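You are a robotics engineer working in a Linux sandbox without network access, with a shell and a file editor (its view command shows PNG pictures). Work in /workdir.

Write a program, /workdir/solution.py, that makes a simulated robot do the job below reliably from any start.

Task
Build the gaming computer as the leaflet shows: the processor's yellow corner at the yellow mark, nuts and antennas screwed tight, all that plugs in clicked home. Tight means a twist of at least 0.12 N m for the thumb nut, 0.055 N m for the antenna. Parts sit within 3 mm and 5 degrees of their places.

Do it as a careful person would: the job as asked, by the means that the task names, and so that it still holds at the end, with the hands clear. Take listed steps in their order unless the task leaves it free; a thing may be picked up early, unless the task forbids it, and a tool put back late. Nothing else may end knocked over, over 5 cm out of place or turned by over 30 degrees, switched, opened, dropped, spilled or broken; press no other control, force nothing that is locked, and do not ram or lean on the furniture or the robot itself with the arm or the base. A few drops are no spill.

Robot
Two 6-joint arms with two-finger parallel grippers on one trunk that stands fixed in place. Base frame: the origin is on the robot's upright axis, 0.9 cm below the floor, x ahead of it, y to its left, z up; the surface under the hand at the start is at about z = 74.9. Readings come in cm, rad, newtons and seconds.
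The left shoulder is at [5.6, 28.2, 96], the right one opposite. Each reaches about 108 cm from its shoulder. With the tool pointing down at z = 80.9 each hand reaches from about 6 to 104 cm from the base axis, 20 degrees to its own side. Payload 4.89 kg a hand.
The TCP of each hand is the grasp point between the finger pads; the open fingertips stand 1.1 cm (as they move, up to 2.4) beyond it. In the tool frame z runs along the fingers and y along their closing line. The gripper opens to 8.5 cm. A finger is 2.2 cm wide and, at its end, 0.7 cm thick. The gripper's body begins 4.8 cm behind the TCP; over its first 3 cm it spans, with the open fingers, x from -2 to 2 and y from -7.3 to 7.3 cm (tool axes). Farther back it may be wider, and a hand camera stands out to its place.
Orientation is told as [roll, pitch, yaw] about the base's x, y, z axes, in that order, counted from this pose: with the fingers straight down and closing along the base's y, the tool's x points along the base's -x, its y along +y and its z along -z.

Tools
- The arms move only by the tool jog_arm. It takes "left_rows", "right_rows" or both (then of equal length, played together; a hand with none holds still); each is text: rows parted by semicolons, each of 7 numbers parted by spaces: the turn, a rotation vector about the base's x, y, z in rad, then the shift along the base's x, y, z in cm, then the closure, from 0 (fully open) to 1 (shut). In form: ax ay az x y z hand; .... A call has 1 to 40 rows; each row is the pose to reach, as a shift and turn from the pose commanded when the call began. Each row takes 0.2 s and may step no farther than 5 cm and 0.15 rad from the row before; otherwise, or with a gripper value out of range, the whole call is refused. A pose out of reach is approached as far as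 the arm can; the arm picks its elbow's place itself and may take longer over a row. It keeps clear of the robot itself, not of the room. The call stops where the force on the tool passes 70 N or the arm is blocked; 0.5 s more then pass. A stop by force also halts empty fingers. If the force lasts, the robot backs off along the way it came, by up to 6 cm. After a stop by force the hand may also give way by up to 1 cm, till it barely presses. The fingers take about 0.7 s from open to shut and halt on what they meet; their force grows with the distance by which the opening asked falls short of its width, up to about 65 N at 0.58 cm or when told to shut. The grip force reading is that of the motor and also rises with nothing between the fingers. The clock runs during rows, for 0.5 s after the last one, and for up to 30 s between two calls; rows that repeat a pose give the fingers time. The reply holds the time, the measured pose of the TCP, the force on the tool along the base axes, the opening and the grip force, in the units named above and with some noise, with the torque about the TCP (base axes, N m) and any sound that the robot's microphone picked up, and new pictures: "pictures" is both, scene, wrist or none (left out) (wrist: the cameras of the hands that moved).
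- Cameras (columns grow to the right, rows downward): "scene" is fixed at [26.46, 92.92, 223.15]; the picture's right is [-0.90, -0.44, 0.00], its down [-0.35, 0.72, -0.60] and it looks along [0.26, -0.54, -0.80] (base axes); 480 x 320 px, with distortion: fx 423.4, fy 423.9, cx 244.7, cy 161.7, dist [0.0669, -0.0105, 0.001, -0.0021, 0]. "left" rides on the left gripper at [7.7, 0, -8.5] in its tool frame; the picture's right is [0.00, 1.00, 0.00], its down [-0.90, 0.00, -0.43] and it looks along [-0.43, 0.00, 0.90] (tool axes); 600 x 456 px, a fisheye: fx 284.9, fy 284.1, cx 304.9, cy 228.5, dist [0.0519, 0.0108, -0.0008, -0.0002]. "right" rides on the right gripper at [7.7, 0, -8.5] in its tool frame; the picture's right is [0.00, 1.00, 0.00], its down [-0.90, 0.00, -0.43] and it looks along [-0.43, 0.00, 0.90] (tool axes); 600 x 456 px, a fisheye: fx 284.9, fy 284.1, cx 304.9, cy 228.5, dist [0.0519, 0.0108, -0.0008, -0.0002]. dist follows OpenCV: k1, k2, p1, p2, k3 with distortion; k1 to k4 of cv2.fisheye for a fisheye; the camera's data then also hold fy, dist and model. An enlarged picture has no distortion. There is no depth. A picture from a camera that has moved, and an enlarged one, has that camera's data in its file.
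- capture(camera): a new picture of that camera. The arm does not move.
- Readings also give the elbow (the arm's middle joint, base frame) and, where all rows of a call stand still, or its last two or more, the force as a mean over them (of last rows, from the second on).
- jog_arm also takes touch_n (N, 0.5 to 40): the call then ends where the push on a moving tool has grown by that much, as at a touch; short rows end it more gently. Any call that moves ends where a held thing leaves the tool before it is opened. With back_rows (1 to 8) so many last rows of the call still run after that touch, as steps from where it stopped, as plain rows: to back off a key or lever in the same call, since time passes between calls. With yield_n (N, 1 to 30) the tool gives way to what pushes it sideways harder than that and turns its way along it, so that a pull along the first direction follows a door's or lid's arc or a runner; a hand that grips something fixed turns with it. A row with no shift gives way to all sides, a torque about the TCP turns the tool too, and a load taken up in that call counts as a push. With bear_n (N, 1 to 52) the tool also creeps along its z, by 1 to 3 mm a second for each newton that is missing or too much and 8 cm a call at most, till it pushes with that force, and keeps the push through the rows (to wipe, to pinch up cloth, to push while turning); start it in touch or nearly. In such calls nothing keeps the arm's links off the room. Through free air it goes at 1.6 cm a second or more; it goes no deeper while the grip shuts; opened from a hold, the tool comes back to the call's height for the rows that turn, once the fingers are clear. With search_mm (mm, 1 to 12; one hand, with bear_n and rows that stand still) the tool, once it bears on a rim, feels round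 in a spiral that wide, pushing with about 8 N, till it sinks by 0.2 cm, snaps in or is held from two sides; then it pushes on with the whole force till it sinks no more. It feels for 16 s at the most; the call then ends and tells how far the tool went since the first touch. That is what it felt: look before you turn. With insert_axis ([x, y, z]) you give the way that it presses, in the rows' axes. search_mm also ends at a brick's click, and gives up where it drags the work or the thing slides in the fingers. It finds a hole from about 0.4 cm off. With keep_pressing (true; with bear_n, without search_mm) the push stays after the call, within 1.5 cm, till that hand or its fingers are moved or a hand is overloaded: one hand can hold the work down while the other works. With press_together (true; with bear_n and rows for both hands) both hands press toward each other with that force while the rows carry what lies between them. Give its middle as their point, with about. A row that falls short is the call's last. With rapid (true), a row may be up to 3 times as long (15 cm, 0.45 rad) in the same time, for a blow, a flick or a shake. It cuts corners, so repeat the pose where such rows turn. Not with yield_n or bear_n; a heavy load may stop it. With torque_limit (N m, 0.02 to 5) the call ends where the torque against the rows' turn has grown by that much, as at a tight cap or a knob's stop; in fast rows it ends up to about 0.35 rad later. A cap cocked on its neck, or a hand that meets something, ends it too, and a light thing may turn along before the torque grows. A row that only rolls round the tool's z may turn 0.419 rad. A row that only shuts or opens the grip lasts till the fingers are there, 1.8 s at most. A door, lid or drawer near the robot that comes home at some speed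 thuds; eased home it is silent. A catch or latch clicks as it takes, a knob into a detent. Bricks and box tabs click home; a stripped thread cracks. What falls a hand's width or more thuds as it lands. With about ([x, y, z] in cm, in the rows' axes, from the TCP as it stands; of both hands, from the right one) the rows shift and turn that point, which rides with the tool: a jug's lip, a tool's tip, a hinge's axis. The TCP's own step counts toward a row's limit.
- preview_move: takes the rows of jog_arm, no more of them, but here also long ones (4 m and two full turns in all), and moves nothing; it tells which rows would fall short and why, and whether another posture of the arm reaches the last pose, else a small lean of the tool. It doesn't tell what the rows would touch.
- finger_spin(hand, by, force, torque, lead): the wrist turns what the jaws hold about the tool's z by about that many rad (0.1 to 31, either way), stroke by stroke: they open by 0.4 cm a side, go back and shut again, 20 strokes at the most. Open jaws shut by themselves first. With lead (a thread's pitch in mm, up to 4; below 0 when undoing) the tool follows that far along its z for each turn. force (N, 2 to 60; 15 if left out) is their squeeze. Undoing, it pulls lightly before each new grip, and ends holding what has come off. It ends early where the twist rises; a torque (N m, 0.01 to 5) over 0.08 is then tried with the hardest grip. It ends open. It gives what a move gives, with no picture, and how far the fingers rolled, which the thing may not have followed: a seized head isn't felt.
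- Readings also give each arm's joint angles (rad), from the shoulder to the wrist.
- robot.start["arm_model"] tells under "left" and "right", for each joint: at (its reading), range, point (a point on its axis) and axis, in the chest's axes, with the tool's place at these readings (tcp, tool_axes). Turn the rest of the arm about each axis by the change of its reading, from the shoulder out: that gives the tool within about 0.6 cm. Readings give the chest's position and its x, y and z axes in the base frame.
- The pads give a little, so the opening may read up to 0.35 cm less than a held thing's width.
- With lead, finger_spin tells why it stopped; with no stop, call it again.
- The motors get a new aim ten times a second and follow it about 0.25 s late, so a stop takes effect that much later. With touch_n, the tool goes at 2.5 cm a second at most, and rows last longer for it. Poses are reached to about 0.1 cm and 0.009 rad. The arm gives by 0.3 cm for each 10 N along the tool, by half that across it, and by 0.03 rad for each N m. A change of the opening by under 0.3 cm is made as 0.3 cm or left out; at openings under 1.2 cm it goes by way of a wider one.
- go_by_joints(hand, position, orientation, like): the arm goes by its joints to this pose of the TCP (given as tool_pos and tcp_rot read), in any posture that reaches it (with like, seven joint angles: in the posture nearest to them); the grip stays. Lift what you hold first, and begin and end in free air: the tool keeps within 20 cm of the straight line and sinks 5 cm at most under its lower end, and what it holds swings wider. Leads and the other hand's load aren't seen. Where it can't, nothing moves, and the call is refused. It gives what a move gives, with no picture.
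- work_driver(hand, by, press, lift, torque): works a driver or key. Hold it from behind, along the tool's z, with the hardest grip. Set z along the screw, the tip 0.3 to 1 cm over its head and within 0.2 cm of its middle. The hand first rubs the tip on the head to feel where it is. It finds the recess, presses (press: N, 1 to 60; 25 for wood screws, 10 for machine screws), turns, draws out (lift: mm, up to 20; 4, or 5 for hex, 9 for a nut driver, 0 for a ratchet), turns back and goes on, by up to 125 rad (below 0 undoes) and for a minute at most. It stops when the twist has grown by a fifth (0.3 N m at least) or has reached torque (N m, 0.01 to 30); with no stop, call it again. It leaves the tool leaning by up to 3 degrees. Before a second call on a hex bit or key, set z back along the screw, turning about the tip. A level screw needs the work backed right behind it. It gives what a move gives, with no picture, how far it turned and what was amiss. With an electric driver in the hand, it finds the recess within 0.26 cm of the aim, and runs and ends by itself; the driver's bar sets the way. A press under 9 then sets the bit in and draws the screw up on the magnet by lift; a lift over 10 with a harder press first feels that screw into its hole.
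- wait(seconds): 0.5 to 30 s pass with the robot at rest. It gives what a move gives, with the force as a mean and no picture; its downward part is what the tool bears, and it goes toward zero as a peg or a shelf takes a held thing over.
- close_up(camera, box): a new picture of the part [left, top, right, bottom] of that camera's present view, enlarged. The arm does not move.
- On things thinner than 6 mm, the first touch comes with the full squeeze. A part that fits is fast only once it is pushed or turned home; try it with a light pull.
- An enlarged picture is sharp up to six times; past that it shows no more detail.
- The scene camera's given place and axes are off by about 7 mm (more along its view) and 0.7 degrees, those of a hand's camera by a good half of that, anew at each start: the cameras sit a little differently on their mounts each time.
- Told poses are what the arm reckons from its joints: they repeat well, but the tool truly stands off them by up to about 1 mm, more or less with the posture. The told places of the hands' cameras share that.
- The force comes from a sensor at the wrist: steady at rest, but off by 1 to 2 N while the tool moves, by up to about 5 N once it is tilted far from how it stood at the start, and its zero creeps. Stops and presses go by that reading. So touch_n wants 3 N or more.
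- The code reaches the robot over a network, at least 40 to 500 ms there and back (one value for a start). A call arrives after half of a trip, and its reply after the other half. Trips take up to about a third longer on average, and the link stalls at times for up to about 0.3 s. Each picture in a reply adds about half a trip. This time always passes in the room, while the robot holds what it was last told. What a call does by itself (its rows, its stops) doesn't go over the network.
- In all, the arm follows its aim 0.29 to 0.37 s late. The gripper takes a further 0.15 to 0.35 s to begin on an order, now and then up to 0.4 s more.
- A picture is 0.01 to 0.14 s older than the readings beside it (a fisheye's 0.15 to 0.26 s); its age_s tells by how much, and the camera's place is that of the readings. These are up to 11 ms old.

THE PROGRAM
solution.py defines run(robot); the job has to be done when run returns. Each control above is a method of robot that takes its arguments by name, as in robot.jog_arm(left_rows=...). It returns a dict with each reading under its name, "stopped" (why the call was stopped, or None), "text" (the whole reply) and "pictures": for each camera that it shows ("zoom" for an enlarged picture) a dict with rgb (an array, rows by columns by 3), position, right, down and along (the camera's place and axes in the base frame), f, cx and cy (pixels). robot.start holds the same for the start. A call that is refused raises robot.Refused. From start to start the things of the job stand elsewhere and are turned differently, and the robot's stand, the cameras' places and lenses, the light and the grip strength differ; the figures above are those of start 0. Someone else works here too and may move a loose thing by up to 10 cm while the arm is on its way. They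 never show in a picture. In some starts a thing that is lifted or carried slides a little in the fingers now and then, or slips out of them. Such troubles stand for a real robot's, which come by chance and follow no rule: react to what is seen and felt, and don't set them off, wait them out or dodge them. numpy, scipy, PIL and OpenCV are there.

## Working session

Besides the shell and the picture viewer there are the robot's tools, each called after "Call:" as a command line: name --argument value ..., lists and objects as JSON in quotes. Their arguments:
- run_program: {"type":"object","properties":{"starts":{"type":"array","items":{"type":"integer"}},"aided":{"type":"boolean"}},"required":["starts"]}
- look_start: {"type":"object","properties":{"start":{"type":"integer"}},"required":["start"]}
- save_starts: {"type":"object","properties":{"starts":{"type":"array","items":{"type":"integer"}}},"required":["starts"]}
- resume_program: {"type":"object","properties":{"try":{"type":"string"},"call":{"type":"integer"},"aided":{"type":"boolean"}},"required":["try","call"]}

Start 0 reads:
clock: 0.0
left_tool_pos: [69.84, 26.99, 102.12]
left_tcp_rot: [0.0, -0.002, 0.002]
left_force: [-0.1, -0.3, -0.1]
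left_wrist_torque: [0.05, -0.02, 0.0]
left_gripper_width: 8.52
left_finger_force: 0.1
left_joint angles: [0.026, 0.387, 0.0, 1.417, 1.805, 1.571, 0.026]
left_elbow: [22.0, 40.92, 135.39]
right_tool_pos: [62.72, -25.86, 108.61]
right_tcp_rot: [0.0, 0.0, 0.0]
right_force: [0.2, 0.0, 0.0]
right_wrist_torque: [-0.01, 0.02, 0.0]
right_gripper_width: 8.52
right_finger_force: 0.0
right_joint angles: [0.047, 0.202, 0.0, 1.492, 1.693, 1.571, 0.047]
right_elbow: [14.48, -40.91, 137.59]
chest position: [-0.01, -0.01, 95.99]
chest axes: [[1.0, 0.0003, 0.0], [-0.0003, 1.0, 0.0], [0.0, 0.0, 1.0]]
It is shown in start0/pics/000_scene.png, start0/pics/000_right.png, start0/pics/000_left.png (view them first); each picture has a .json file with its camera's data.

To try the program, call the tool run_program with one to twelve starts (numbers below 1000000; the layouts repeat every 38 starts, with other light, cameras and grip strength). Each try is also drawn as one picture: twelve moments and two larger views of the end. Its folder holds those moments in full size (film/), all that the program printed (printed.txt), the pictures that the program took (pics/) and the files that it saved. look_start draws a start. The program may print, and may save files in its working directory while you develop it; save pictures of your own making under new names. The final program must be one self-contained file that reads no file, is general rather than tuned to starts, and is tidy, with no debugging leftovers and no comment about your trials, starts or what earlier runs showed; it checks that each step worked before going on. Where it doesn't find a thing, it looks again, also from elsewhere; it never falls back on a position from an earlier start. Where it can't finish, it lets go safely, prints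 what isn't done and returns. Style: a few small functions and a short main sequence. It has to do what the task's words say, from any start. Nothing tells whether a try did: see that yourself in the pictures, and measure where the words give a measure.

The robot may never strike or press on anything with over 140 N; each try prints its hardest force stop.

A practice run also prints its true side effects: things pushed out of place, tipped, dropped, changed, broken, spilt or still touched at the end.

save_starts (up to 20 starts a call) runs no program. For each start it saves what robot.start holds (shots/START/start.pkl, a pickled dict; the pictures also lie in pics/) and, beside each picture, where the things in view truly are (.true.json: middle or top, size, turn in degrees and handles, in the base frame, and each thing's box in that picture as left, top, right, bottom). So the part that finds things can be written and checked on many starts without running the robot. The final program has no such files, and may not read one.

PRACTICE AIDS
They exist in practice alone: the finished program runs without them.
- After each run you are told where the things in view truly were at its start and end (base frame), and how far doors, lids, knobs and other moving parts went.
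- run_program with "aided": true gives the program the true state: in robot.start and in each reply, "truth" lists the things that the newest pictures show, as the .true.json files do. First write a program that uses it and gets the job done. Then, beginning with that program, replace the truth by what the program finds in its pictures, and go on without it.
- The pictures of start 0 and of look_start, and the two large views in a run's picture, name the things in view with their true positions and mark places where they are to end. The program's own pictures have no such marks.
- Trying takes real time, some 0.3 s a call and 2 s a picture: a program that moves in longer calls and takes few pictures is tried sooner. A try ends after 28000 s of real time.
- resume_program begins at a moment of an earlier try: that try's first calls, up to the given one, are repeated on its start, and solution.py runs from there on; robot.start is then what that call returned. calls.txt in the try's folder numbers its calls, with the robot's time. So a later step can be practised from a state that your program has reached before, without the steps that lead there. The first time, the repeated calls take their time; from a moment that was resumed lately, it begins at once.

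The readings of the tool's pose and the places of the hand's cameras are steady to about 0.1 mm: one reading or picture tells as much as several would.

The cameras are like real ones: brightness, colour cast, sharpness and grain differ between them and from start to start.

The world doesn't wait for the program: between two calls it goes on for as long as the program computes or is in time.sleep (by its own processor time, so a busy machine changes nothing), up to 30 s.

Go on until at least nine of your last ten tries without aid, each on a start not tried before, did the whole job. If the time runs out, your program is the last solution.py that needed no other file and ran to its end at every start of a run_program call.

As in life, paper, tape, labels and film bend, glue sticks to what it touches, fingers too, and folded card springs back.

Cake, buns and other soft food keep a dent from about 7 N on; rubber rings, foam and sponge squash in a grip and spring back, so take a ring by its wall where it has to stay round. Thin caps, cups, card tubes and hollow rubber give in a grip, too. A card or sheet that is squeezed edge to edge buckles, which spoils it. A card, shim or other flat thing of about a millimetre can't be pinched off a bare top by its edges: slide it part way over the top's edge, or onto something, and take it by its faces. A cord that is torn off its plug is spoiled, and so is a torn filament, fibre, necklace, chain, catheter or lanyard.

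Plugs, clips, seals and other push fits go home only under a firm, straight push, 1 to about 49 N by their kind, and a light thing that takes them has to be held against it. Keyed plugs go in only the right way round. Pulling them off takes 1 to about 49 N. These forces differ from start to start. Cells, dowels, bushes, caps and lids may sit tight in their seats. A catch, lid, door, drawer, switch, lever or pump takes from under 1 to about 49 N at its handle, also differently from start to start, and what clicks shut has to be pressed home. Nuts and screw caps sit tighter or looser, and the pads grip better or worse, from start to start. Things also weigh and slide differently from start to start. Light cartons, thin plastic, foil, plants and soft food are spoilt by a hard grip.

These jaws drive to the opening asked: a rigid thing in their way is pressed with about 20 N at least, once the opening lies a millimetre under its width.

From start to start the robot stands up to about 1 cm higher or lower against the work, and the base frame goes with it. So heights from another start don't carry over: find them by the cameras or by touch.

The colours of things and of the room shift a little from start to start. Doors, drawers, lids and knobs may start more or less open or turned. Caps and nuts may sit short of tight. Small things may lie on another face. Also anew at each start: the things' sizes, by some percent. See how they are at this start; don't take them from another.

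```bash
cd /workdir; ls -laR . | head -50; nproc; free -g; python3 -V; cat start0/pics/*.json
```

```text
.:
total 16
drwxr-xr-x  4 agent agent 4096 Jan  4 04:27 .
drwxr-xr-x 22 root  root  4096 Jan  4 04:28 ..
drwxr-xr-x  2 agent agent 4096 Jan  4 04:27 pics
drwxr-xr-x  3 agent agent 4096 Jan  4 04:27 start0

./pics:
total 8
drwxr-xr-x 2 agent agent 4096 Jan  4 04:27 .
drwxr-xr-x 4 agent agent 4096 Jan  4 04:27 ..

./start0:
total 12
drwxr-xr-x 3 agent agent 4096 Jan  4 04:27 .
drwxr-xr-x 4 agent agent 4096 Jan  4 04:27 ..
drwxr-xr-x 2 agent agent 4096 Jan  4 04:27 pics

./start0/pics:
total 1064
drwxr-xr-x 2 agent agent   4096 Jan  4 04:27 .
drwxr-xr-x 3 agent agent   4096 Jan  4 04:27 ..
-rw-r--r-- 1 agent agent    270 Jan  1  1970 000_left.json
-rw-r--r-- 1 agent agent 409193 Jan  1  1970 000_left.png
-rw-r--r-- 1 agent agent    272 Jan  1  1970 000_right.json
-rw-r--r-- 1 agent agent 382355 Jan  1  1970 000_right.png
-rw-r--r-- 1 agent agent    274 Jan  1  1970 000_scene.json
-rw-r--r-- 1 agent agent 271686 Jan  1  1970 000_scene.png
2
               total        used        free      shared  buff/cache   available
Mem:               3           0           3           0           0           3
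Swap:              0           0           0
Python 3.13.15
{"position": [62.02, 26.98, 110.48], "right": [-0.0013, 1.0, 0.0007], "down": [0.9015, 0.0008, 0.4327], "along": [0.4327, 0.0012, -0.9015], "f": 284.9, "cx": 304.9, "cy": 228.5, "fy": 284.1, "dist": [0.0519, 0.0108, -0.0008, -0.0002], "model": "fisheye", "age_s": 0.232}{"position": [55.11, -25.93, 116.97], "right": [-0.0001, 1.0, 0.0011], "down": [0.9022, -0.0004, 0.4313], "along": [0.4313, 0.0011, -0.9022], "f": 284.9, "cx": 304.9, "cy": 228.5, "fy": 284.1, "dist": [0.0519, 0.0108, -0.0008, -0.0002], "model": "fisheye", "age_s": 0.209}{"position": [26.46, 92.92, 223.15], "right": [-0.8967, -0.4426, 0.0], "down": [-0.3545, 0.7183, -0.5986], "along": [0.2649, -0.5368, -0.801], "f": 423.4, "cx": 244.7, "cy": 161.7, "fy": 423.9, "dist": [0.0669, -0.0105, 0.001, -0.0021, 0], "model": "radial", "age_s": 0.095}
```

View /workdir/start0/pics/000_scene.png

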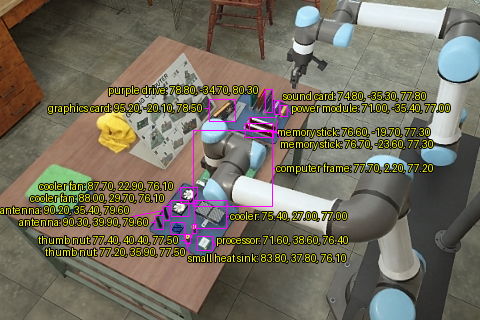

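View /workdir/start0/pics/000_right.png

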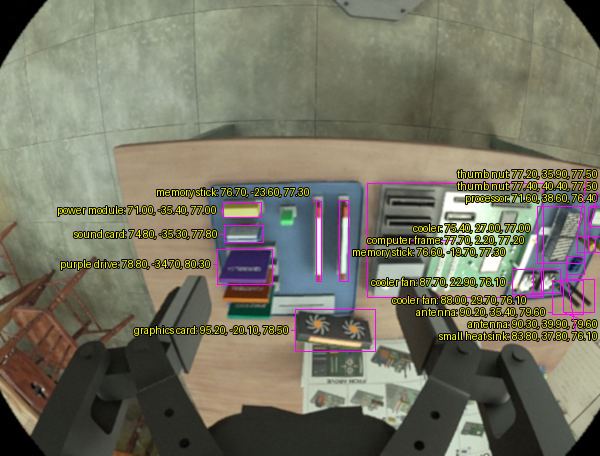

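View /workdir/start0/pics/000_left.png

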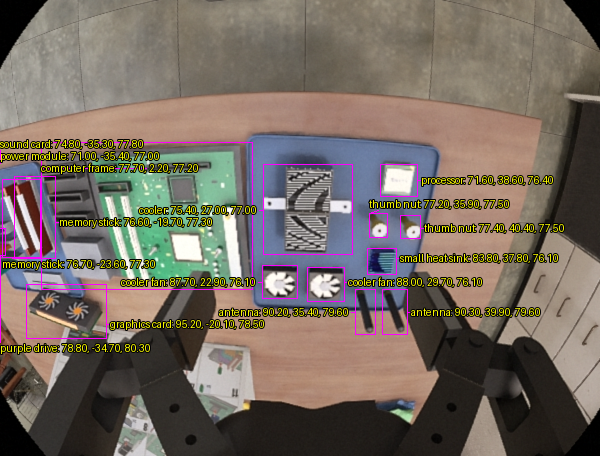

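Call:
save_starts --starts '[0,1,2,3,4,5,6,7]'

```text
shots/0: start.pkl, pics/000_scene.true.json, pics/000_right.true.json, pics/000_left.true.json
shots/1: start.pkl, pics/000_scene.true.json, pics/000_right.true.json, pics/000_left.true.json
shots/2: start.pkl, pics/000_scene.true.json, pics/000_right.true.json, pics/000_left.true.json
shots/3: start.pkl, pics/000_scene.true.json, pics/000_right.true.json, pics/000_left.true.json
shots/4: start.pkl, pics/000_scene.true.json, pics/000_right.true.json, pics/000_left.true.json
shots/5: start.pkl, pics/000_scene.true.json, pics/000_right.true.json, pics/000_left.true.json
shots/6: start.pkl, pics/000_scene.true.json, pics/000_right.true.json, pics/000_left.true.json
shots/7: start.pkl, pics/000_scene.true.json, pics/000_right.true.json, pics/000_left.true.json
```

Call:
look_start --start 1

```text
clock: 0.0
left_tool_pos: [53.1, 18.08, 102.61]
left_tcp_rot: [0.0, 0.0, 0.0]
left_force: [-0.2, 0.0, -0.1]
left_wrist_torque: [0.0, -0.03, 0.01]
left_gripper_width: 8.52
left_finger_force: 0.0
left_joint angles: [0.213, 0.086, 0.0, 1.784, 1.869, 1.571, 0.213]
left_elbow: [9.41, 40.49, 138.32]
right_tool_pos: [57.16, -21.34, 106.26]
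right_tcp_rot: [0.0, 0.0, 0.0]
right_force: [0.0, 0.1, 0.0]
right_wrist_torque: [-0.01, 0.01, 0.0]
right_gripper_width: 8.52
right_finger_force: 0.1
right_joint angles: [0.138, 0.12, 0.0, 1.649, 1.77, 1.571, 0.138]
right_elbow: [10.9, -40.61, 138.18]
chest position: [0.01, -0.0, 96.02]
chest axes: [[1.0, -0.0003, 0.0], [0.0003, 1.0, 0.0], [0.0, 0.0, 1.0]]
pictures: runs/002_start1/pics/000_scene.png, runs/002_start1/pics/000_right.png, runs/002_start1/pics/000_left.png
```

```bash
cd /workdir; ls -R shots/0 runs | head -40; cat shots/0/pics/000_scene.true.json; echo; cat shots/0/pics/000_left.true.json; python3 -c "
import pickle
s=pickle.load(open('shots/0/start.pkl','rb'))
for k,v in s.items():
    if k=='pictures':
        for c,p in v.items(): print(c,{a:(b.shape if hasattr(b,'shape') and b.ndim>1 else b) for a,b in p.items()})
    else: print(k,v)
"
```

```text
runs:
002_start1

runs/002_start1:
pics

runs/002_start1/pics:
000_left.json
000_left.png
000_right.json
000_right.png
000_scene.json
000_scene.png

shots/0:
pics
start.pkl

shots/0/pics:
000_left.json
000_left.png
000_left.true.json
000_right.json
000_right.png
000_right.true.json
000_scene.json
000_scene.png
000_scene.true.json
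{"time_s": 0.0, "things": [{"name": "computer frame", "centre": [77.7, 2.2, 77.2], "size": [32.8, 20.9, 4.6], "yaw": -90.0, "tilt": 0, "foot_top_z": [74.9, 79.5], "box": [193, 130, 272, 206]}, {"name": "processor", "centre": [71.6, 38.6, 76.4], "size": [4.0, 4.0, 0.5], "yaw": -93.0, "tilt": 0, "foot_top_z": [76.1, 76.6], "box": [197, 236, 212, 250]}, {"name": "cooler", "centre": [75.4, 27.0, 77.0], "size": [11.5, 10.9, 3.5], "yaw": -92.0, "tilt": 0, "foot_top_z": [75.3, 78.8], "box": [194, 200, 226, 228]}, {"name": "thumb nut", "centre": [77.4, 40.4, 77.5], "size": [1.9, 1.9, 4.4], "yaw": -93.0, "tilt": 0, "foot_top_z": [75.3, 79.7], "box": [185, 234, 190, 243]}, {"name": "cooler fan", "centre": [88.0, 29.7, 76.1], "size": [5.0, 5.0, 1.5], "yaw": -92.0, "tilt": 0, "foot_top_z": [75.3, 76.8], "box": [171, 200, 188, 216]}, {"name": "antenna", "centre": [90.3, 39.9, 79.6], "size": [1.4, 1.4, 8.7], "yaw": -93.0, "tilt": 0, "foot_top_z": [75.3, 84.0], "box": [155, 215, 163, 229]}, {"name": "thumb nut", "centre": [77.2, 35.9, 77.5], "size": [1.9, 1.9, 4.4], "yaw": -93.0, "tilt": 0, "foot_top_z": [75.3, 79.7], "box": [192, 224, 196, 233]}, {"name": "cooler fan", "centre": [87.7, 22.9, 76.1], "size": [5.0, 5.0, 1.5], "yaw": -92.0, "tilt": 0, "foot_top_z": [75.3, 76.8], "box": [180, 187, 197, 203]}, {"name": "antenna", "centre": [90.2, 35.4, 79.6], "size": [1.4, 1.4, 8.7], "yaw": -93.0, "tilt": 0, "foot_top_z": [75.3, 84.0], "box": [163, 206, 169, 220]}, {"name": "small heat sink", "centre": [83.8, 37.8, 76.1], "size": [3.4, 3.4, 1.5], "yaw": -93.0, "tilt": 0, "foot_top_z": [75.3, 76.8], "box": [171, 222, 184, 234]}, {"name": "memory stick", "centre": [76.6, -19.7, 77.3], "size": [0.7, 13.2, 3.9], "yaw": -88.0, "tilt": 0, "foot_top_z": [75.4, 79.2], "box": [245, 123, 273, 137]},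 {"name": "memory stick", "centre": [76.7, -23.6, 77.3], "size": [0.7, 13.2, 3.9], "yaw": -88.0, "tilt": 0, "foot_top_z": [75.4, 79.2], "box": [249, 117, 276, 131]}, {"name": "power module", "centre": [71.0, -35.4, 77.0], "size": [5.3, 1.4, 3.4], "yaw": -88.0, "tilt": 0, "foot_top_z": [75.4, 78.7], "box": [280, 105, 287, 116]}, {"name": "sound card", "centre": [74.8, -35.3, 77.8], "size": [5.4, 1.1, 5.0], "yaw": -88.0, "tilt": 0, "foot_top_z": [75.4, 80.3], "box": [274, 100, 279, 114]}, {"name": "graphics card", "centre": [95.2, -20.1, 78.5], "size": [14.9, 2.3, 6.8], "yaw": -104.0, "tilt": 7, "foot_top_z": [74.7, 82.3], "box": [209, 99, 235, 121]}, {"name": "purple drive", "centre": [78.8, -34.7, 80.3], "size": [7.0, 0.7, 10.0], "yaw": -88.0, "tilt": 0, "foot_top_z": [75.3, 85.3], "box": [265, 89, 272, 112]}]}
{"time_s": 0.0, "things": [{"name": "computer frame", "centre": [77.7, 2.2, 77.2], "size": [32.8, 20.9, 4.6], "yaw": -90.0, "tilt": 0, "foot_top_z": [74.9, 79.5], "box": [41, 142, 252, 289]}, {"name": "processor", "centre": [71.6, 38.6, 76.4], "size": [4.0, 4.0, 0.5], "yaw": -93.0, "tilt": 0, "foot_top_z": [76.1, 76.6], "box": [380, 164, 417, 196]}, {"name": "cooler", "centre": [75.4, 27.0, 77.0], "size": [11.5, 10.9, 3.5], "yaw": -92.0, "tilt": 0, "foot_top_z": [75.3, 78.8], "box": [263, 164, 352, 254]}, {"name": "thumb nut", "centre": [77.4, 40.4, 77.5], "size": [1.9, 1.9, 4.4], "yaw": -93.0, "tilt": 0, "foot_top_z": [75.3, 79.7], "box": [400, 215, 420, 238]}, {"name": "cooler fan", "centre": [88.0, 29.7, 76.1], "size": [5.0, 5.0, 1.5], "yaw": -92.0, "tilt": 0, "foot_top_z": [75.3, 76.8], "box": [307, 267, 344, 301]}, {"name": "antenna", "centre": [90.3, 39.9, 79.6], "size": [1.4, 1.4, 8.7], "yaw": -93.0, "tilt": 0, "foot_top_z": [75.3, 84.0], "box": [382, 289,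 407, 334]}, {"name": "thumb nut", "centre": [77.2, 35.9, 77.5], "size": [1.9, 1.9, 4.4], "yaw": -93.0, "tilt": 0, "foot_top_z": [75.3, 79.7], "box": [369, 213, 387, 237]}, {"name": "cooler fan", "centre": [87.7, 22.9, 76.1], "size": [5.0, 5.0, 1.5], "yaw": -92.0, "tilt": 0, "foot_top_z": [75.3, 76.8], "box": [262, 265, 297, 298]}, {"name": "antenna", "centre": [90.2, 35.4, 79.6], "size": [1.4, 1.4, 8.7], "yaw": -93.0, "tilt": 0, "foot_top_z": [75.3, 84.0], "box": [355, 289, 375, 334]}, {"name": "small heat sink", "centre": [83.8, 37.8, 76.1], "size": [3.4, 3.4, 1.5], "yaw": -93.0, "tilt": 0, "foot_top_z": [75.3, 76.8], "box": [367, 248, 396, 274]}, {"name": "memory stick", "centre": [76.6, -19.7, 77.3], "size": [0.7, 13.2, 3.9], "yaw": -88.0, "tilt": 0, "foot_top_z": [75.4, 79.2], "box": [14, 176, 55, 258]}, {"name": "memory stick", "centre": [76.7, -23.6, 77.3], "size": [0.7, 13.2, 3.9], "yaw": -88.0, "tilt": 0, "foot_top_z": [75.4, 79.2], "box": [2, 179, 40, 257]}, {"name": "power module", "centre": [71.0, -35.4, 77.0], "size": [5.3, 1.4, 3.4], "yaw": -88.0, "tilt": 0, "foot_top_z": [75.4, 78.7], "box": [-33, 187, -9, 200]}, {"name": "sound card", "centre": [74.8, -35.3, 77.8], "size": [5.4, 1.1, 5.0], "yaw": -88.0, "tilt": 0, "foot_top_z": [75.4, 80.3], "box": [-32, 206, -3, 220]}, {"name": "graphics card", "centre": [95.2, -20.1, 78.5], "size": [14.9, 2.3, 6.8], "yaw": -104.0, "tilt": 7, "foot_top_z": [74.7, 82.3], "box": [26, 284, 106, 338]}, {"name": "purple drive", "centre": [78.8, -34.7, 80.3], "size": [7.0, 0.7, 10.0], "yaw": -88.0, "tilt": 0, "foot_top_z": [75.3, 85.3], "box": [-45, 228, 5, 255]}]}stopped None
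text clock: 0.0
left_tool_pos: [69.84, 26.99, 102.12]
left_tcp_rot: [0.0, -0.002, 0.002]
left_force: [-0.1, -0.3, -0.1]
left_wrist_torque: [0.05, -0.02, 0.0]
left_gripper_width: 8.52
left_finger_force: 0.1
left_joint angles: [0.026, 0.387, 0.0, 1.417, 1.805, 1.571, 0.026]
left_elbow: [22.0, 40.92, 135.39]
right_tool_pos: [62.72, -25.86, 108.61]
right_tcp_rot: [0.0, 0.0, 0.0]
right_force: [0.2, 0.0, 0.0]
right_wrist_torque: [-0.01, 0.02, 0.0]
right_gripper_width: 8.52
right_finger_force: 0.0
right_joint angles: [0.047, 0.202, 0.0, 1.492, 1.693, 1.571, 0.047]
right_elbow: [14.48, -40.91, 137.59]
chest position: [-0.01, -0.01, 95.99]
chest axes: [[1.0, 0.0003, 0.0], [-0.0003, 1.0, 0.0], [0.0, 0.0, 1.0]]
clock 0.0
left_tool_pos [69.84, 26.99, 102.12]
left_tcp_rot [0.0, -0.002, 0.002]
left_force [-0.1, -0.3, -0.1]
left_wrist_torque [0.05, -0.02, 0.0]
left_gripper_width 8.52
left_finger_force 0.1
left_joint angles [0.026, 0.387, 0.0, 1.417, 1.805, 1.571, 0.026]
left_elbow [22.0, 40.92, 135.39]
right_tool_pos [62.72, -25.86, 108.61]
right_tcp_rot [0.0, 0.0, 0.0]
right_force [0.2, 0.0, 0.0]
right_wrist_torque [-0.01, 0.02, 0.0]
right_gripper_width 8.52
right_finger_force 0.0
right_joint angles [0.047, 0.202, 0.0, 1.492, 1.693, 1.571, 0.047]
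right_elbow [14.48, -40.91, 137.59]
chest position [-0.01, -0.01, 95.99]
chest axes [[1.0, 0.0003, 0.0], [-0.0003, 1.0, 0.0], [0.0, 0.0, 1.0]]
scene {'position': array([ 26.46,  92.92, 223.15]), 'right': array([-0.8967, -0.4426,  0.    ]), 'down': array([-0.3545,  0.7183, -0.5986]), 'along': array([ 0.2649, -0.5368, -0.801 ]), 'f': 423.4, 'cx': 244.7, 'cy': 161.7, 'fy': 423.9, 'dist': array([ 0.0669, -0.0105,  0.001 , -0.0021,  0.    ]), 'model': 'radial', 'age_s': 0.095, 'rgb': (320, 480, 3)}
right {'position': array([ 55.11, -25.93, 116.97]), 'right': array([-1.0e-04,  1.0e+00,  1.1e-03]), 'down': array([ 9.022e-01, -4.000e-04,  4.313e-01]), 'along': array([ 0.4313,  0.0011, -0.9022]), 'f': 284.9, 'cx': 304.9, 'cy': 228.5, 'fy': 284.1, 'dist': array([ 0.0519,  0.0108, -0.0008, -0.0002]), 'model': 'fisheye', 'age_s': 0.209, 'rgb': (456, 600, 3)}
left {'position': array([ 62.02,  26.98, 110.48]), 'right': array([-1.3e-03,  1.0e+00,  7.0e-04]), 'down': array([9.015e-01, 8.000e-04, 4.327e-01]), 'along': array([ 0.4327,  0.0012, -0.9015]), 'f': 284.9, 'cx': 304.9, 'cy': 228.5, 'fy': 284.1, 'dist': array([ 0.0519,  0.0108, -0.0008, -0.0002]), 'model': 'fisheye', 'age_s': 0.232, 'rgb': (456, 600, 3)}
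arm_model {'left': {'at': [0.02548, 0.38711, 0.00017, 1.41668, 1.80484, 1.5708, 0.02653], 'range': [[-2.96706, 2.96706], [-1.65806, 1.95477], [0.0, 0.0], [0.03491, 2.86234], [-1.15192, 4.76475], [-2.96706, 2.96706], [-3.05433, 3.05433]], 'point': [[6.0, 42.0, 0.0], [5.65, 28.2, 0.0], [5.65, 28.2, 0.0], [22.02, 40.89, 39.35], [60.15, 39.92, 30.3], [59.83, 27.22, 30.3], [69.83, 26.97, 20.31]], 'axis': [[0.0, 0.0, -1.0], [0.0255, 0.9997, 0.0], [0.0, 0.0, 0.0], [0.0255, 0.9997, 0.0], [-0.0255, -0.9997, 0.0], [0.9997, -0.0255, 0.0009], [-0.0009, 0.0001, 1.0]], 'slides': [False, False, False, False, False, False, False], 'tcp': [69.84, 26.96, 6.1], 'tool_axes': [[-1.0, -0.001, -0.0009], [-0.001, 1.0, -0.0001], [0.0009, -0.0001, -1.0]]}, 'right': {'at': [0.04765, 0.20228, 0.0, 1.49191, 1.69349, 1.57045, 0.04765], 'range': [[-2.96706, 2.96706], [-1.65806, 1.95477], [0.0, 0.0], [0.03491, 2.86234], [-1.15192, 4.76475], [-2.96706, 2.96706], [-3.05433, 3.05433]], 'point': [[6.0, -42.0, 0.0], [5.34, -28.22, 0.0], [5.34, -28.22, 0.0], [14.5, -40.89, 41.63], [53.35, -39.04, 36.81], [52.75, -26.36, 36.81], [62.73, -25.88, 26.81]], 'axis': [[0.0, 0.0, 1.0], [-0.0476, 0.9989, 0.0], [0.0, 0.0, 0.0], [-0.0476, 0.9989, 0.0], [0.0476, -0.9989, 0.0], [-0.9989, -0.0476, 0.0006], [-0.0006, 0.0003, -1.0]], 'slides': [False, False, False, False, False, False, False], 'tcp': [62.72, -25.87, 12.6], 'tool_axes': [[-1.0, 0.0001, 0.0006], [0.0001, 1.0, 0.0003], [-0.0006, 0.0003, -1.0]]}}
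```

View /workdir/runs/002_start1/pics/000_scene.png

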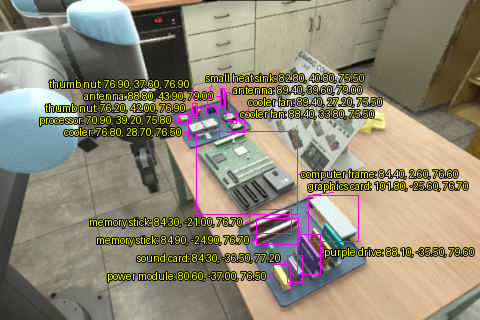

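View /workdir/runs/002_start1/pics/000_left.png

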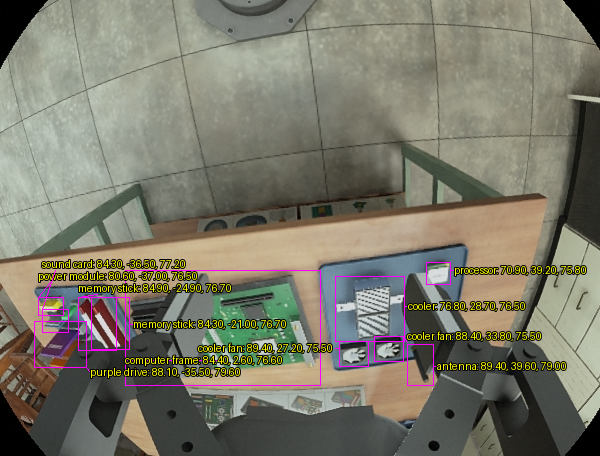

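```bash
cd /workdir; mkdir -p dev; cat > dev/tab.py <<'E'
import json,sys,glob
for s in sys.argv[1:]:
    seen={}
    for c in ('scene','left','right'):
        t=json.load(open(f'shots/{s}/pics/000_{c}.true.json'))
        for x in t['things']:
            seen[(x['name'],tuple(x['centre']))]=x
    print('start',s, json.load(open(f'shots/{s}/pics/000_scene.json'))['position'])
    for k in sorted(seen):
        x=seen[k]; print('  ',{a:b for a,b in x.items() if a!='box'}.values())
E
python3 dev/tab.py 1 2 3 4 | sed 's/dict_values//'
```

```text
start 1 [61.47, -68.13, 149.57]
   (['antenna', [88.8, 43.9, 79.0], [1.3, 1.3, 8.5], -81.0, 0, [74.8, 83.3]])
   (['antenna', [89.4, 39.6, 79.0], [1.3, 1.3, 8.5], -81.0, 0, [74.8, 83.3]])
   (['computer frame', [84.4, 2.6, 76.6], [32.3, 20.5, 4.5], -77.0, 0, [74.4, 78.9]])
   (['cooler', [76.8, 28.7, 76.5], [11.4, 10.8, 3.4], -81.0, 0, [74.8, 78.2]])
   (['cooler fan', [88.4, 33.8, 75.5], [4.9, 4.9, 1.5], -81.0, 0, [74.8, 76.2]])
   (['cooler fan', [89.4, 27.2, 75.5], [4.9, 4.9, 1.5], -81.0, 0, [74.8, 76.2]])
   (['graphics card', [101.8, -25.6, 76.7], [14.7, 2.3, 6.7], -82.0, 84, [75.3, 78.2]])
   (['memory stick', [84.3, -21.0, 76.7], [0.7, 13.0, 3.8], -82.0, 0, [74.8, 78.6]])
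   (['memory stick', [84.9, -24.9, 76.7], [0.7, 13.0, 3.8], -82.0, 0, [74.8, 78.6]])
   (['power module', [80.6, -37.0, 76.5], [5.2, 1.4, 3.3], -82.0, 0, [74.8, 78.1]])
   (['processor', [70.9, 39.2, 75.8], [3.9, 3.9, 0.5], -81.0, 0, [75.5, 76.0]])
   (['purple drive', [88.1, -35.5, 79.6], [6.8, 0.7, 9.8], -82.0, 0, [74.8, 84.5]])
   (['small heat sink', [82.8, 40.8, 75.5], [3.3, 3.3, 1.5], -81.0, 0, [74.8, 76.2]])
   (['sound card', [84.3, -36.5, 77.2], [5.3, 1.1, 4.9], -82.0, 0, [74.8, 79.7]])
   (['thumb nut', [76.2, 42.0, 76.9], [1.9, 1.9, 4.3], -81.0, 0, [74.8, 79.1]])
   (['thumb nut', [76.9, 37.6, 76.9], [1.9, 1.9, 4.3], -81.0, 0, [74.8, 79.1]])
start 2 [14.54, 87.49, 212.8]
   (['antenna', [91.3, 19.4, 78.1], [1.3, 1.3, 8.0], -96.0, 0, [74.1, 82.1]])
   (['antenna', [91.8, 23.5, 78.1], [1.3, 1.3, 8.0], -96.0, 0, [74.1, 82.1]])
   (['computer frame', [78.0, -15.2, 75.8], [30.5, 19.4, 4.3], 63.0, 0, [73.7, 78.0]])
   (['cooler', [77.1, 12.6, 75.7], [10.7, 10.2, 3.2], -96.0, 0, [74.1, 77.3]])
   (['cooler fan', [88.2, 8.1, 74.8], [4.6, 4.6, 1.4], -96.0, 0, [74.1, 75.5]])
   (['cooler fan', [88.9, 14.3, 74.8], [4.6, 4.6, 1.4], -96.0, 0, [74.1, 75.5]])
   (['graphics card', [87.1, -47.6, 77.3], [13.9, 2.2, 6.3], -98.0, 0, [74.1, 80.4]])
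   (['memory stick', [75.0, -42.9, 75.9], [0.7, 12.3, 3.6], -98.0, 0, [74.1, 77.7]])
   (['memory stick', [75.5, -39.3, 75.9], [0.7, 12.3, 3.6], -98.0, 0, [74.1, 77.7]])
   (['power module', [68.1, -52.9, 75.7], [4.9, 1.3, 3.1], -98.0, 0, [74.1, 77.3]])
   (['processor', [74.3, 23.6, 75.0], [3.7, 3.7, 0.5], -96.0, 0, [74.8, 75.3]])
   (['purple drive', [75.2, -53.4, 78.7], [6.5, 0.6, 9.2], -98.0, 0, [74.1, 83.3]])
   (['small heat sink', [85.6, 22.2, 74.8], [3.1, 3.1, 1.4], -96.0, 0, [74.1, 75.5]])
   (['sound card', [71.5, -53.4, 76.4], [5.0, 1.0, 4.6], -98.0, 0, [74.1, 78.7]])
   (['thumb nut', [79.4, 20.7, 76.1], [1.8, 1.8, 4.1], -96.0, 0, [74.1, 78.1]])
   (['thumb nut', [79.8, 24.9, 76.1], [1.8, 1.8, 4.1], -96.0, 0, [74.1, 78.1]])
start 3 [13.24, -93.08, 159.11]
   (['antenna', [90.0, 35.9, 78.2], [1.3, 1.3, 8.6], -92.0, 0, [73.9, 82.4]])
   (['antenna', [90.2, 40.3, 78.2], [1.3, 1.3, 8.6], -92.0, 0, [73.9, 82.4]])
   (['computer frame', [78.2, 1.3, 75.8], [32.4, 20.6, 4.6], 6.0, 0, [73.5, 78.0]])
   (['cooler', [75.5, 27.5, 75.6], [11.4, 10.8, 3.4], -92.0, 0, [73.9, 77.3]])
   (['cooler fan', [87.6, 23.7, 74.6], [4.9, 4.9, 1.5], -92.0, 0, [73.9, 75.3]])
   (['cooler fan', [87.8, 30.3, 74.6], [4.9, 4.9, 1.5], -92.0, 0, [73.9, 75.3]])
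   (['graphics card', [96.4, -30.9, 74.6], [14.7, 2.3, 6.7], 94.0, 90, [73.5, 75.8]])
   (['memory stick', [74.8, -28.0, 75.8], [0.7, 13.1, 3.8], -91.0, 0, [73.9, 77.8]])
   (['memory stick', [74.8, -24.0, 75.8], [0.7, 13.1, 3.8], -91.0, 0, [73.9, 77.8]])
   (['power module', [68.7, -39.4, 75.6], [5.2, 1.4, 3.3], -91.0, 0, [73.9, 77.3]])
   (['processor', [71.6, 39.0, 74.9], [3.9, 3.9, 0.5], -92.0, 0, [74.7, 75.2]])
   (['purple drive', [76.4, -39.0, 78.8], [6.9, 0.7, 9.8], -91.0, 0, [73.9, 83.7]])
   (['small heat sink', [83.7, 38.4, 74.6], [3.3, 3.3, 1.5], -92.0, 0, [73.9, 75.3]])
   (['sound card', [72.4, -39.5, 76.4], [5.3, 1.1, 4.9], -91.0, 0, [73.9, 78.8]])
   (['thumb nut', [77.2, 36.3, 76.0], [1.9, 1.9, 4.3], -92.0, 0, [73.9, 78.2]])
   (['thumb nut', [77.4, 40.7, 76.0], [1.9, 1.9, 4.3], -92.0, 0, [73.9, 78.2]])
start 4 [49.99, 72.92, 144.63]
   (['antenna', [87.4, 43.5, 77.9], [1.3, 1.3, 8.3], -86.0, 0, [73.8, 82.1]])
   (['antenna', [87.7, 39.3, 77.9], [1.3, 1.3, 8.3], -86.0, 0, [73.8, 82.1]])
   (['computer frame', [80.8, 4.0, 75.6], [31.4, 20.0, 4.4], 5.0, 0, [73.4, 77.8]])
   (['cooler', [74.5, 29.8, 75.5], [11.0, 10.5, 3.3], -86.0, 0, [73.8, 77.1]])
   (['cooler fan', [86.1, 33.7, 74.5], [4.8, 4.8, 1.4], -86.0, 0, [73.8, 75.2]])
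   (['cooler fan', [86.6, 27.3, 74.5], [4.8, 4.8, 1.4], -86.0, 0, [73.8, 75.2]])
   (['graphics card', [107.9, -30.7, 74.5], [14.3, 2.2, 6.5], 80.0, 90, [73.4, 75.7]])
   (['memory stick', [86.1, -17.8, 75.7], [0.7, 12.7, 3.7], -90.0, 0, [73.8, 77.5]])
   (['memory stick', [86.2, -21.6, 75.7], [0.7, 12.7, 3.7], -90.0, 0, [73.8, 77.5]])
   (['power module', [80.5, -32.7, 75.5], [5.0, 1.3, 3.2], -90.0, 0, [73.8, 77.1]])
   (['processor', [69.7, 40.4, 74.8], [3.8, 3.8, 0.5], -86.0, 0, [74.5, 75.0]])
   (['purple drive', [87.9, -32.2, 78.5], [6.7, 0.7, 9.5], -90.0, 0, [73.8, 83.3]])
   (['small heat sink', [81.4, 41.0, 74.5], [3.2, 3.2, 1.4], -86.0, 0, [73.8, 75.2]])
   (['sound card', [84.1, -32.7, 76.2], [5.1, 1.0, 4.8], -90.0, 0, [73.8, 78.6]])
   (['thumb nut', [75.1, 42.7, 75.9], [1.8, 1.8, 4.2], -86.0, 0, [73.8, 78.0]])
   (['thumb nut', [75.3, 38.4, 75.9], [1.8, 1.8, 4.2], -86.0, 0, [73.8, 78.0]])
```

```bash
cd /workdir; python3 -c "
from PIL import Image
W=Image.new('RGB',(480*4,320*2))
for s in range(8):
    W.paste(Image.open(f'shots/{s}/pics/000_scene.png'),((s%4)*480,(s//4)*320))
W.save('dev/m.png')
"
```

```text
(no output)
```

View /workdir/dev/m.png

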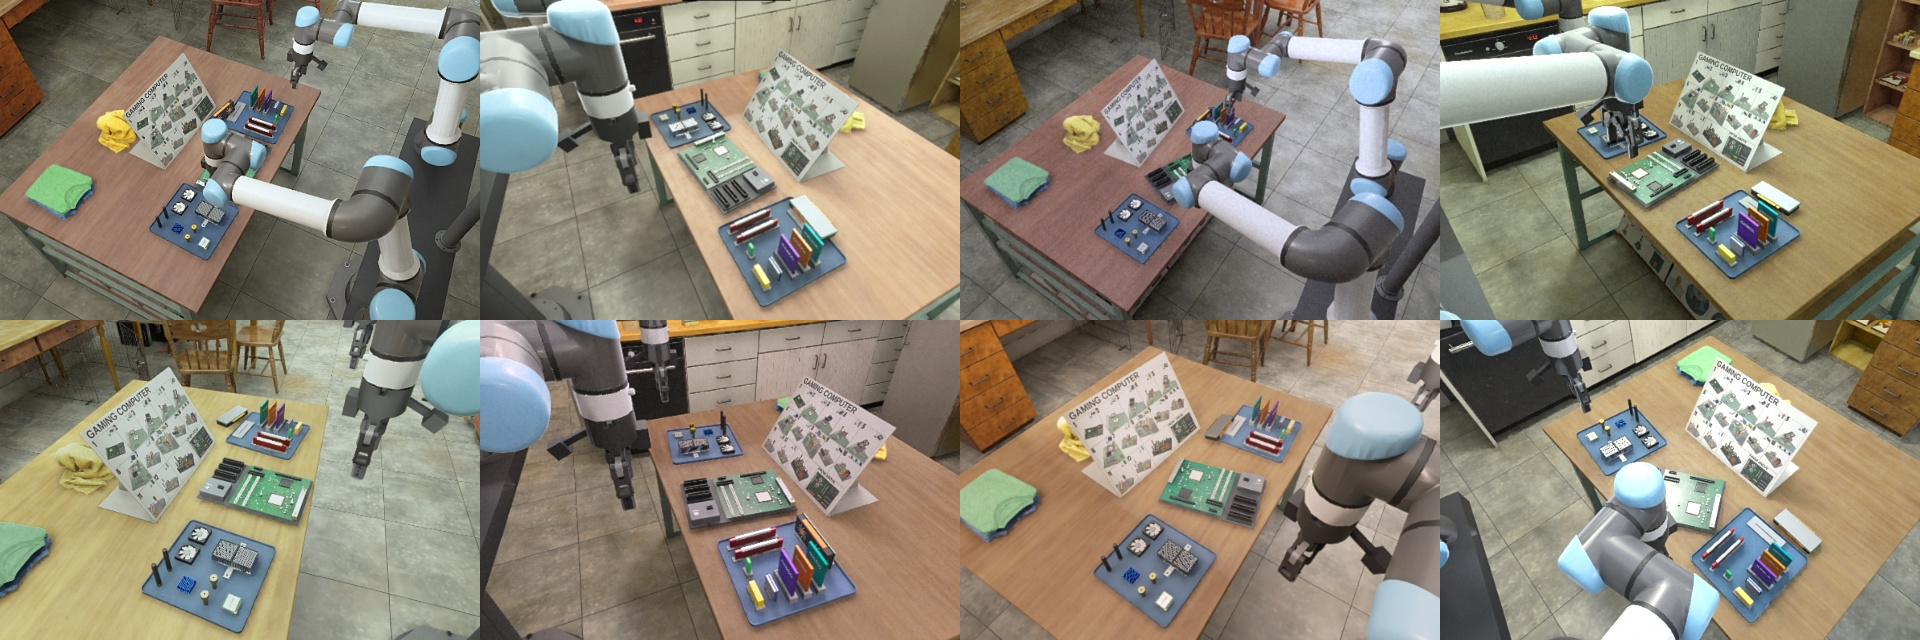

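```bash
cd /workdir; cat > dev/lib0.py <<'E'
import numpy as np, cv2, pickle
from scipy.spatial.transform import Rotation as Rot
R0=np.diag([-1.,1,-1])
def rpy(r): return Rot.from_euler('xyz',r).as_matrix()@R0
class Arm:
    def __init__(s,robot,side):
        s.r=robot; s.side=side; s.p=np.array(robot.start[side+'_tool_pos'],float); s.R=rpy(robot.start[side+'_tcp_rot']); s.g=0.0
    def move(s,p=None,R=None,g=None,**kw):
        p=s.p if p is None else np.array(p,float); R=s.R if R is None else R; g=s.g if g is None else g
        rv=Rot.from_matrix(R@s.R.T).as_rotvec(); d=p-s.p
        n=int(max(1,np.ceil(np.linalg.norm(d)/4.5),np.ceil(np.linalg.norm(rv)/0.14)))
        rows=';'.join(' '.join('%.5f'%v for v in [*(rv*k/n),*(d*k/n),g]) for k in list(range(1,n+1))+[n])
        o=s.r.jog_arm(**{s.side+'_rows':rows},**kw)
        s.p,s.R,s.g=p,R,g
        if o['stopped']: print('stopped',o['stopped'])
        return o
E
cat dev/lib0.py > solution.py; cat >> solution.py <<'E'
def run(robot):
    L=Arm(robot,'left'); Rr=Arm(robot,'right')
    print(robot.start.get('truth'))
    o=Rr.move([55,-35,110])
    o=L.move([80,5,105],rpy([0,-0.75,0]),pictures='both')
    print(o['text'])
    for b in ([150,50,450,350],[170,80,310,220],[290,80,430,220],[170,200,310,340],[290,200,430,340]):
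        o=robot.close_up(camera='left',box=b)
        z=o['pictures']['zoom']; print({k:(v.shape if k=='rgb' else v) for k,v in z.items()})
    print(o['text'])
    o=L.move([70,5,105],rpy([0,0.45,0]),pictures='both')
    o=robot.close_up(camera='left',box=[150,50,450,350])
E
```

```text
(no output)
```

Call:
run_program --starts '[0]' --aided true

```text
start 0: the program ran to its end; ended at 10 s after 9 calls; force stops 0; side effects: none; picture: runs/003_start0/film.png
truly, at the start (base frame, cm): computer frame middle [77.7, 2.2, 77.2], turned -90.0 degrees; processor middle [71.6, 38.6, 76.4], turned -93.0 degrees; cooler middle [75.4, 27.0, 77.0], turned -92.0 degrees; thumb nut middle [77.4, 40.4, 77.5], turned -93.0 degrees; cooler fan middle [88.0, 29.7, 76.1], turned -92.0 degrees; antenna middle [90.3, 39.9, 79.6], turned -93.0 degrees; thumb nut middle [77.2, 35.9, 77.5], turned -93.0 degrees; cooler fan middle [87.7, 22.9, 76.1], turned -92.0 degrees; antenna middle [90.2, 35.4, 79.6], turned -93.0 degrees; small heat sink middle [83.8, 37.8, 76.1], turned -93.0 degrees; memory stick middle [76.6, -19.7, 77.3], turned -88.0 degrees; memory stick middle [76.7, -23.6, 77.3], turned -88.0 degrees; power module middle [71.0, -35.4, 77.0], turned -88.0 degrees; sound card middle [74.8, -35.3, 77.8], turned -88.0 degrees; graphics card middle [95.2, -20.1, 78.5], turned -104.0 degrees; purple drive middle [78.8, -34.7, 80.3], turned -88.0 degrees
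truly, at the end (base frame, cm): computer frame middle [77.7, 2.2, 77.2], turned -90.0 degrees; processor middle [71.6, 38.6, 76.4], turned -93.0 degrees; cooler middle [75.4, 27.0, 77.0], turned -92.0 degrees; thumb nut middle [77.4, 40.4, 77.5], turned -93.0 degrees; cooler fan middle [88.0, 29.7, 76.1], turned -92.0 degrees; antenna middle [90.3, 39.9, 79.6], turned -93.0 degrees; thumb nut middle [77.2, 35.9, 77.5], turned -93.0 degrees; cooler fan middle [87.7, 22.9, 76.1], turned -92.0 degrees; antenna middle [90.2, 35.4, 79.6], turned -93.0 degrees; small heat sink middle [83.8, 37.8, 76.1], turned -93.0 degrees; memory stick middle [76.6, -19.7, 77.3], turned -88.0 degrees; memory stick middle [76.7, -23.6, 77.3], turned -88.0 degrees; power module middle [71.0, -35.4, 77.0], turned -88.0 degrees; sound card middle [74.8, -35.3, 77.8], turned -88.0 degrees; graphics card middle [95.2, -20.1, 78.5], turned -104.0 degrees; purple drive middle [78.8, -34.7, 80.3], turned -88.0 degrees
 card', 'centre': [74.8, -35.3, 77.8], 'size': [5.4, 1.1, 5.0], 'yaw': -88.0, 'tilt': 0, 'foot_top_z': [75.4, 80.3]}, {'name': 'graphics card', 'centre': [95.2, -20.1, 78.5], 'size': [14.9, 2.3, 6.8], 'yaw': -104.0, 'tilt': 7, 'foot_top_z': [74.7, 82.3]}, {'name': 'purple drive', 'centre': [78.8, -34.7, 80.3], 'size': [7.0, 0.7, 10.0], 'yaw': -88.0, 'tilt': 0, 'foot_top_z': [75.3, 85.3]}]
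clock: 4.0
left_tool_pos: [79.98, 4.94, 105.02]
left_tcp_rot: [0.0, -0.747, 0.003]
left_force: [-1.8, 0.7, 0.1]
left_wrist_torque: [-0.09, -0.19, -0.07]
left_gripper_width: 8.52
left_finger_force: 0.0
left_joint angles: [0.375, 0.583, 0.0, 1.386, 2.679, 1.824, 0.284]
left_elbow: [27.51, 32.81, 131.49]
right_tool_pos: [54.99, -34.99, 109.98]
right_tcp_rot: [0.0, 0.0, 0.0]
right_force: [0.1, 0.3, -0.5]
right_wrist_torque: [-0.03, 0.02, -0.01]
right_gripper_width: 8.52
right_finger_force: 0.0
right_joint angles: [-0.133, -0.031, 0.0, 1.712, 1.681, 1.571, -0.133]
right_elbow: [4.81, -41.11, 138.51]
left joints allow a turn about the tool's z of: [3.316, -2.793]
chest position: [-0.01, 0.0, 95.99]
chest axes: [[1.0, -0.0001, 0.0], [0.0001, 1.0, -0.0001], [0.0, 0.0001, 1.0]]
{'position': array([ 68.57,   4.9 , 105.86]), 'right': array([-3.6e-03,  1.0e+00,  1.0e-04]), 'down': array([0.3686, 0.0012, 0.9297]), 'along': array([ 0.9297,  0.0035, -0.3686]), 'f': 462.0, 'cx': 311.5, 'cy': 365.9, 'age_s': 0.225, 'rgb': (600, 600, 3)}
{'position': array([ 68.57,   4.9 , 105.86]), 'right': array([-3.6e-03,  1.0e+00,  2.0e-04]), 'down': array([0.3687, 0.0011, 0.9296]), 'along': array([ 0.9296,  0.0035, -0.3687]), 'f': 1038.6, 'cx': 575.7, 'cy': 630.9, 'age_s': 0.227, 'rgb': (600, 600, 3)}
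{'position': array([ 68.58,   4.9 , 105.86]), 'right': array([-3.6e-03,  1.0e+00,  2.0e-04]), 'down': array([0.3687, 0.0011, 0.9296]), 'along': array([ 0.9296,  0.0035, -0.3687]), 'f': 1050.0, 'cx': 64.3, 'cy': 631.2, 'age_s': 0.238, 'rgb': (600, 600, 3)}
{'position': array([ 68.57,   4.9 , 105.86]), 'right': array([-3.6e-03,  1.0e+00,  2.0e-04]), 'down': array([0.3687, 0.0011, 0.9296]), 'along': array([ 0.9296,  0.0035, -0.3687]), 'f': 1093.6, 'cx': 579.3, 'cy': 118.3, 'age_s': 0.236, 'rgb': (600, 600, 3)}
{'position': array([ 68.57,   4.9 , 105.86]), 'right': array([-3.6e-03,  1.0e+00,  2.0e-04]), 'down': array([0.3687, 0.0011, 0.9296]), 'along': array([ 0.9296,  0.0035, -0.3687]), 'f': 1109.0, 'cx': 60.2, 'cy': 117.8, 'age_s': 0.234, 'rgb': (600, 600, 3)}
3.89 times; it has an f, cx and cy of its own
```

```bash
cd /workdir; ls runs/003_start0/* ; cat runs/003_start0/calls.txt; tail -c 1200 runs/003_start0/printed.txt; python3 -c "
from PIL import Image
import glob
fs=sorted(glob.glob('runs/003_start0/pics/*.png'));print(fs)"
```

```text
runs/003_start0/calls.txt
runs/003_start0/film.png
runs/003_start0/printed.txt
runs/003_start0/solution.py

runs/003_start0/film:
00_0s.png
01_0s.png
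02_4s.png
03_4s.png
04_4s.png
05_4s.png
06_9s.png
07_9s.png
08_9s.png
09_9s.png
10_10s.png
11_10s.png

runs/003_start0/pics:
000_left.json
000_left.png
000_right.json
000_right.png
000_scene.json
000_scene.png
002_left.json
002_left.png
002_scene.json
002_scene.png
003_zoom.json
003_zoom.png
004_zoom.json
004_zoom.png
005_zoom.json
005_zoom.png
006_zoom.json
006_zoom.png
007_zoom.json
007_zoom.png
008_left.json
008_left.png
008_scene.json
008_scene.png
009_zoom.json
009_zoom.png
1 1.6 s jog_arm
2 4.0 s jog_arm
3 4.5 s close_up
4 4.9 s close_up
5 5.3 s close_up
6 5.8 s close_up
7 6.2 s close_up
8 9.3 s jog_arm
9 9.8 s close_up
297]), 'along': array([ 0.9297,  0.0035, -0.3686]), 'f': 462.0, 'cx': 311.5, 'cy': 365.9, 'age_s': 0.225, 'rgb': (600, 600, 3)}
{'position': array([ 68.57,   4.9 , 105.86]), 'right': array([-3.6e-03,  1.0e+00,  2.0e-04]), 'down': array([0.3687, 0.0011, 0.9296]), 'along': array([ 0.9296,  0.0035, -0.3687]), 'f': 1038.6, 'cx': 575.7, 'cy': 630.9, 'age_s': 0.227, 'rgb': (600, 600, 3)}
{'position': array([ 68.58,   4.9 , 105.86]), 'right': array([-3.6e-03,  1.0e+00,  2.0e-04]), 'down': array([0.3687, 0.0011, 0.9296]), 'along': array([ 0.9296,  0.0035, -0.3687]), 'f': 1050.0, 'cx': 64.3, 'cy': 631.2, 'age_s': 0.238, 'rgb': (600, 600, 3)}
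{'position': array([ 68.57,   4.9 , 105.86]), 'right': array([-3.6e-03,  1.0e+00,  2.0e-04]), 'down': array([0.3687, 0.0011, 0.9296]), 'along': array([ 0.9296,  0.0035, -0.3687]), 'f': 1093.6, 'cx': 579.3, 'cy': 118.3, 'age_s': 0.236, 'rgb': (600, 600, 3)}
{'position': array([ 68.57,   4.9 , 105.86]), 'right': array([-3.6e-03,  1.0e+00,  2.0e-04]), 'down': array([0.3687, 0.0011, 0.9296]), 'along': array([ 0.9296,  0.0035, -0.3687]), 'f': 1109.0, 'cx': 60.2, 'cy': 117.8, 'age_s': 0.234, 'rgb': (600, 600, 3)}
3.89 times; it has an f, cx and cy of its own
['runs/003_start0/pics/000_left.png', 'runs/003_start0/pics/000_right.png', 'runs/003_start0/pics/000_scene.png', 'runs/003_start0/pics/002_left.png', 'runs/003_start0/pics/002_scene.png', 'runs/003_start0/pics/003_zoom.png', 'runs/003_start0/pics/004_zoom.png', 'runs/003_start0/pics/005_zoom.png', 'runs/003_start0/pics/006_zoom.png', 'runs/003_start0/pics/007_zoom.png', 'runs/003_start0/pics/008_left.png', 'runs/003_start0/pics/008_scene.png', 'runs/003_start0/pics/009_zoom.png']
```

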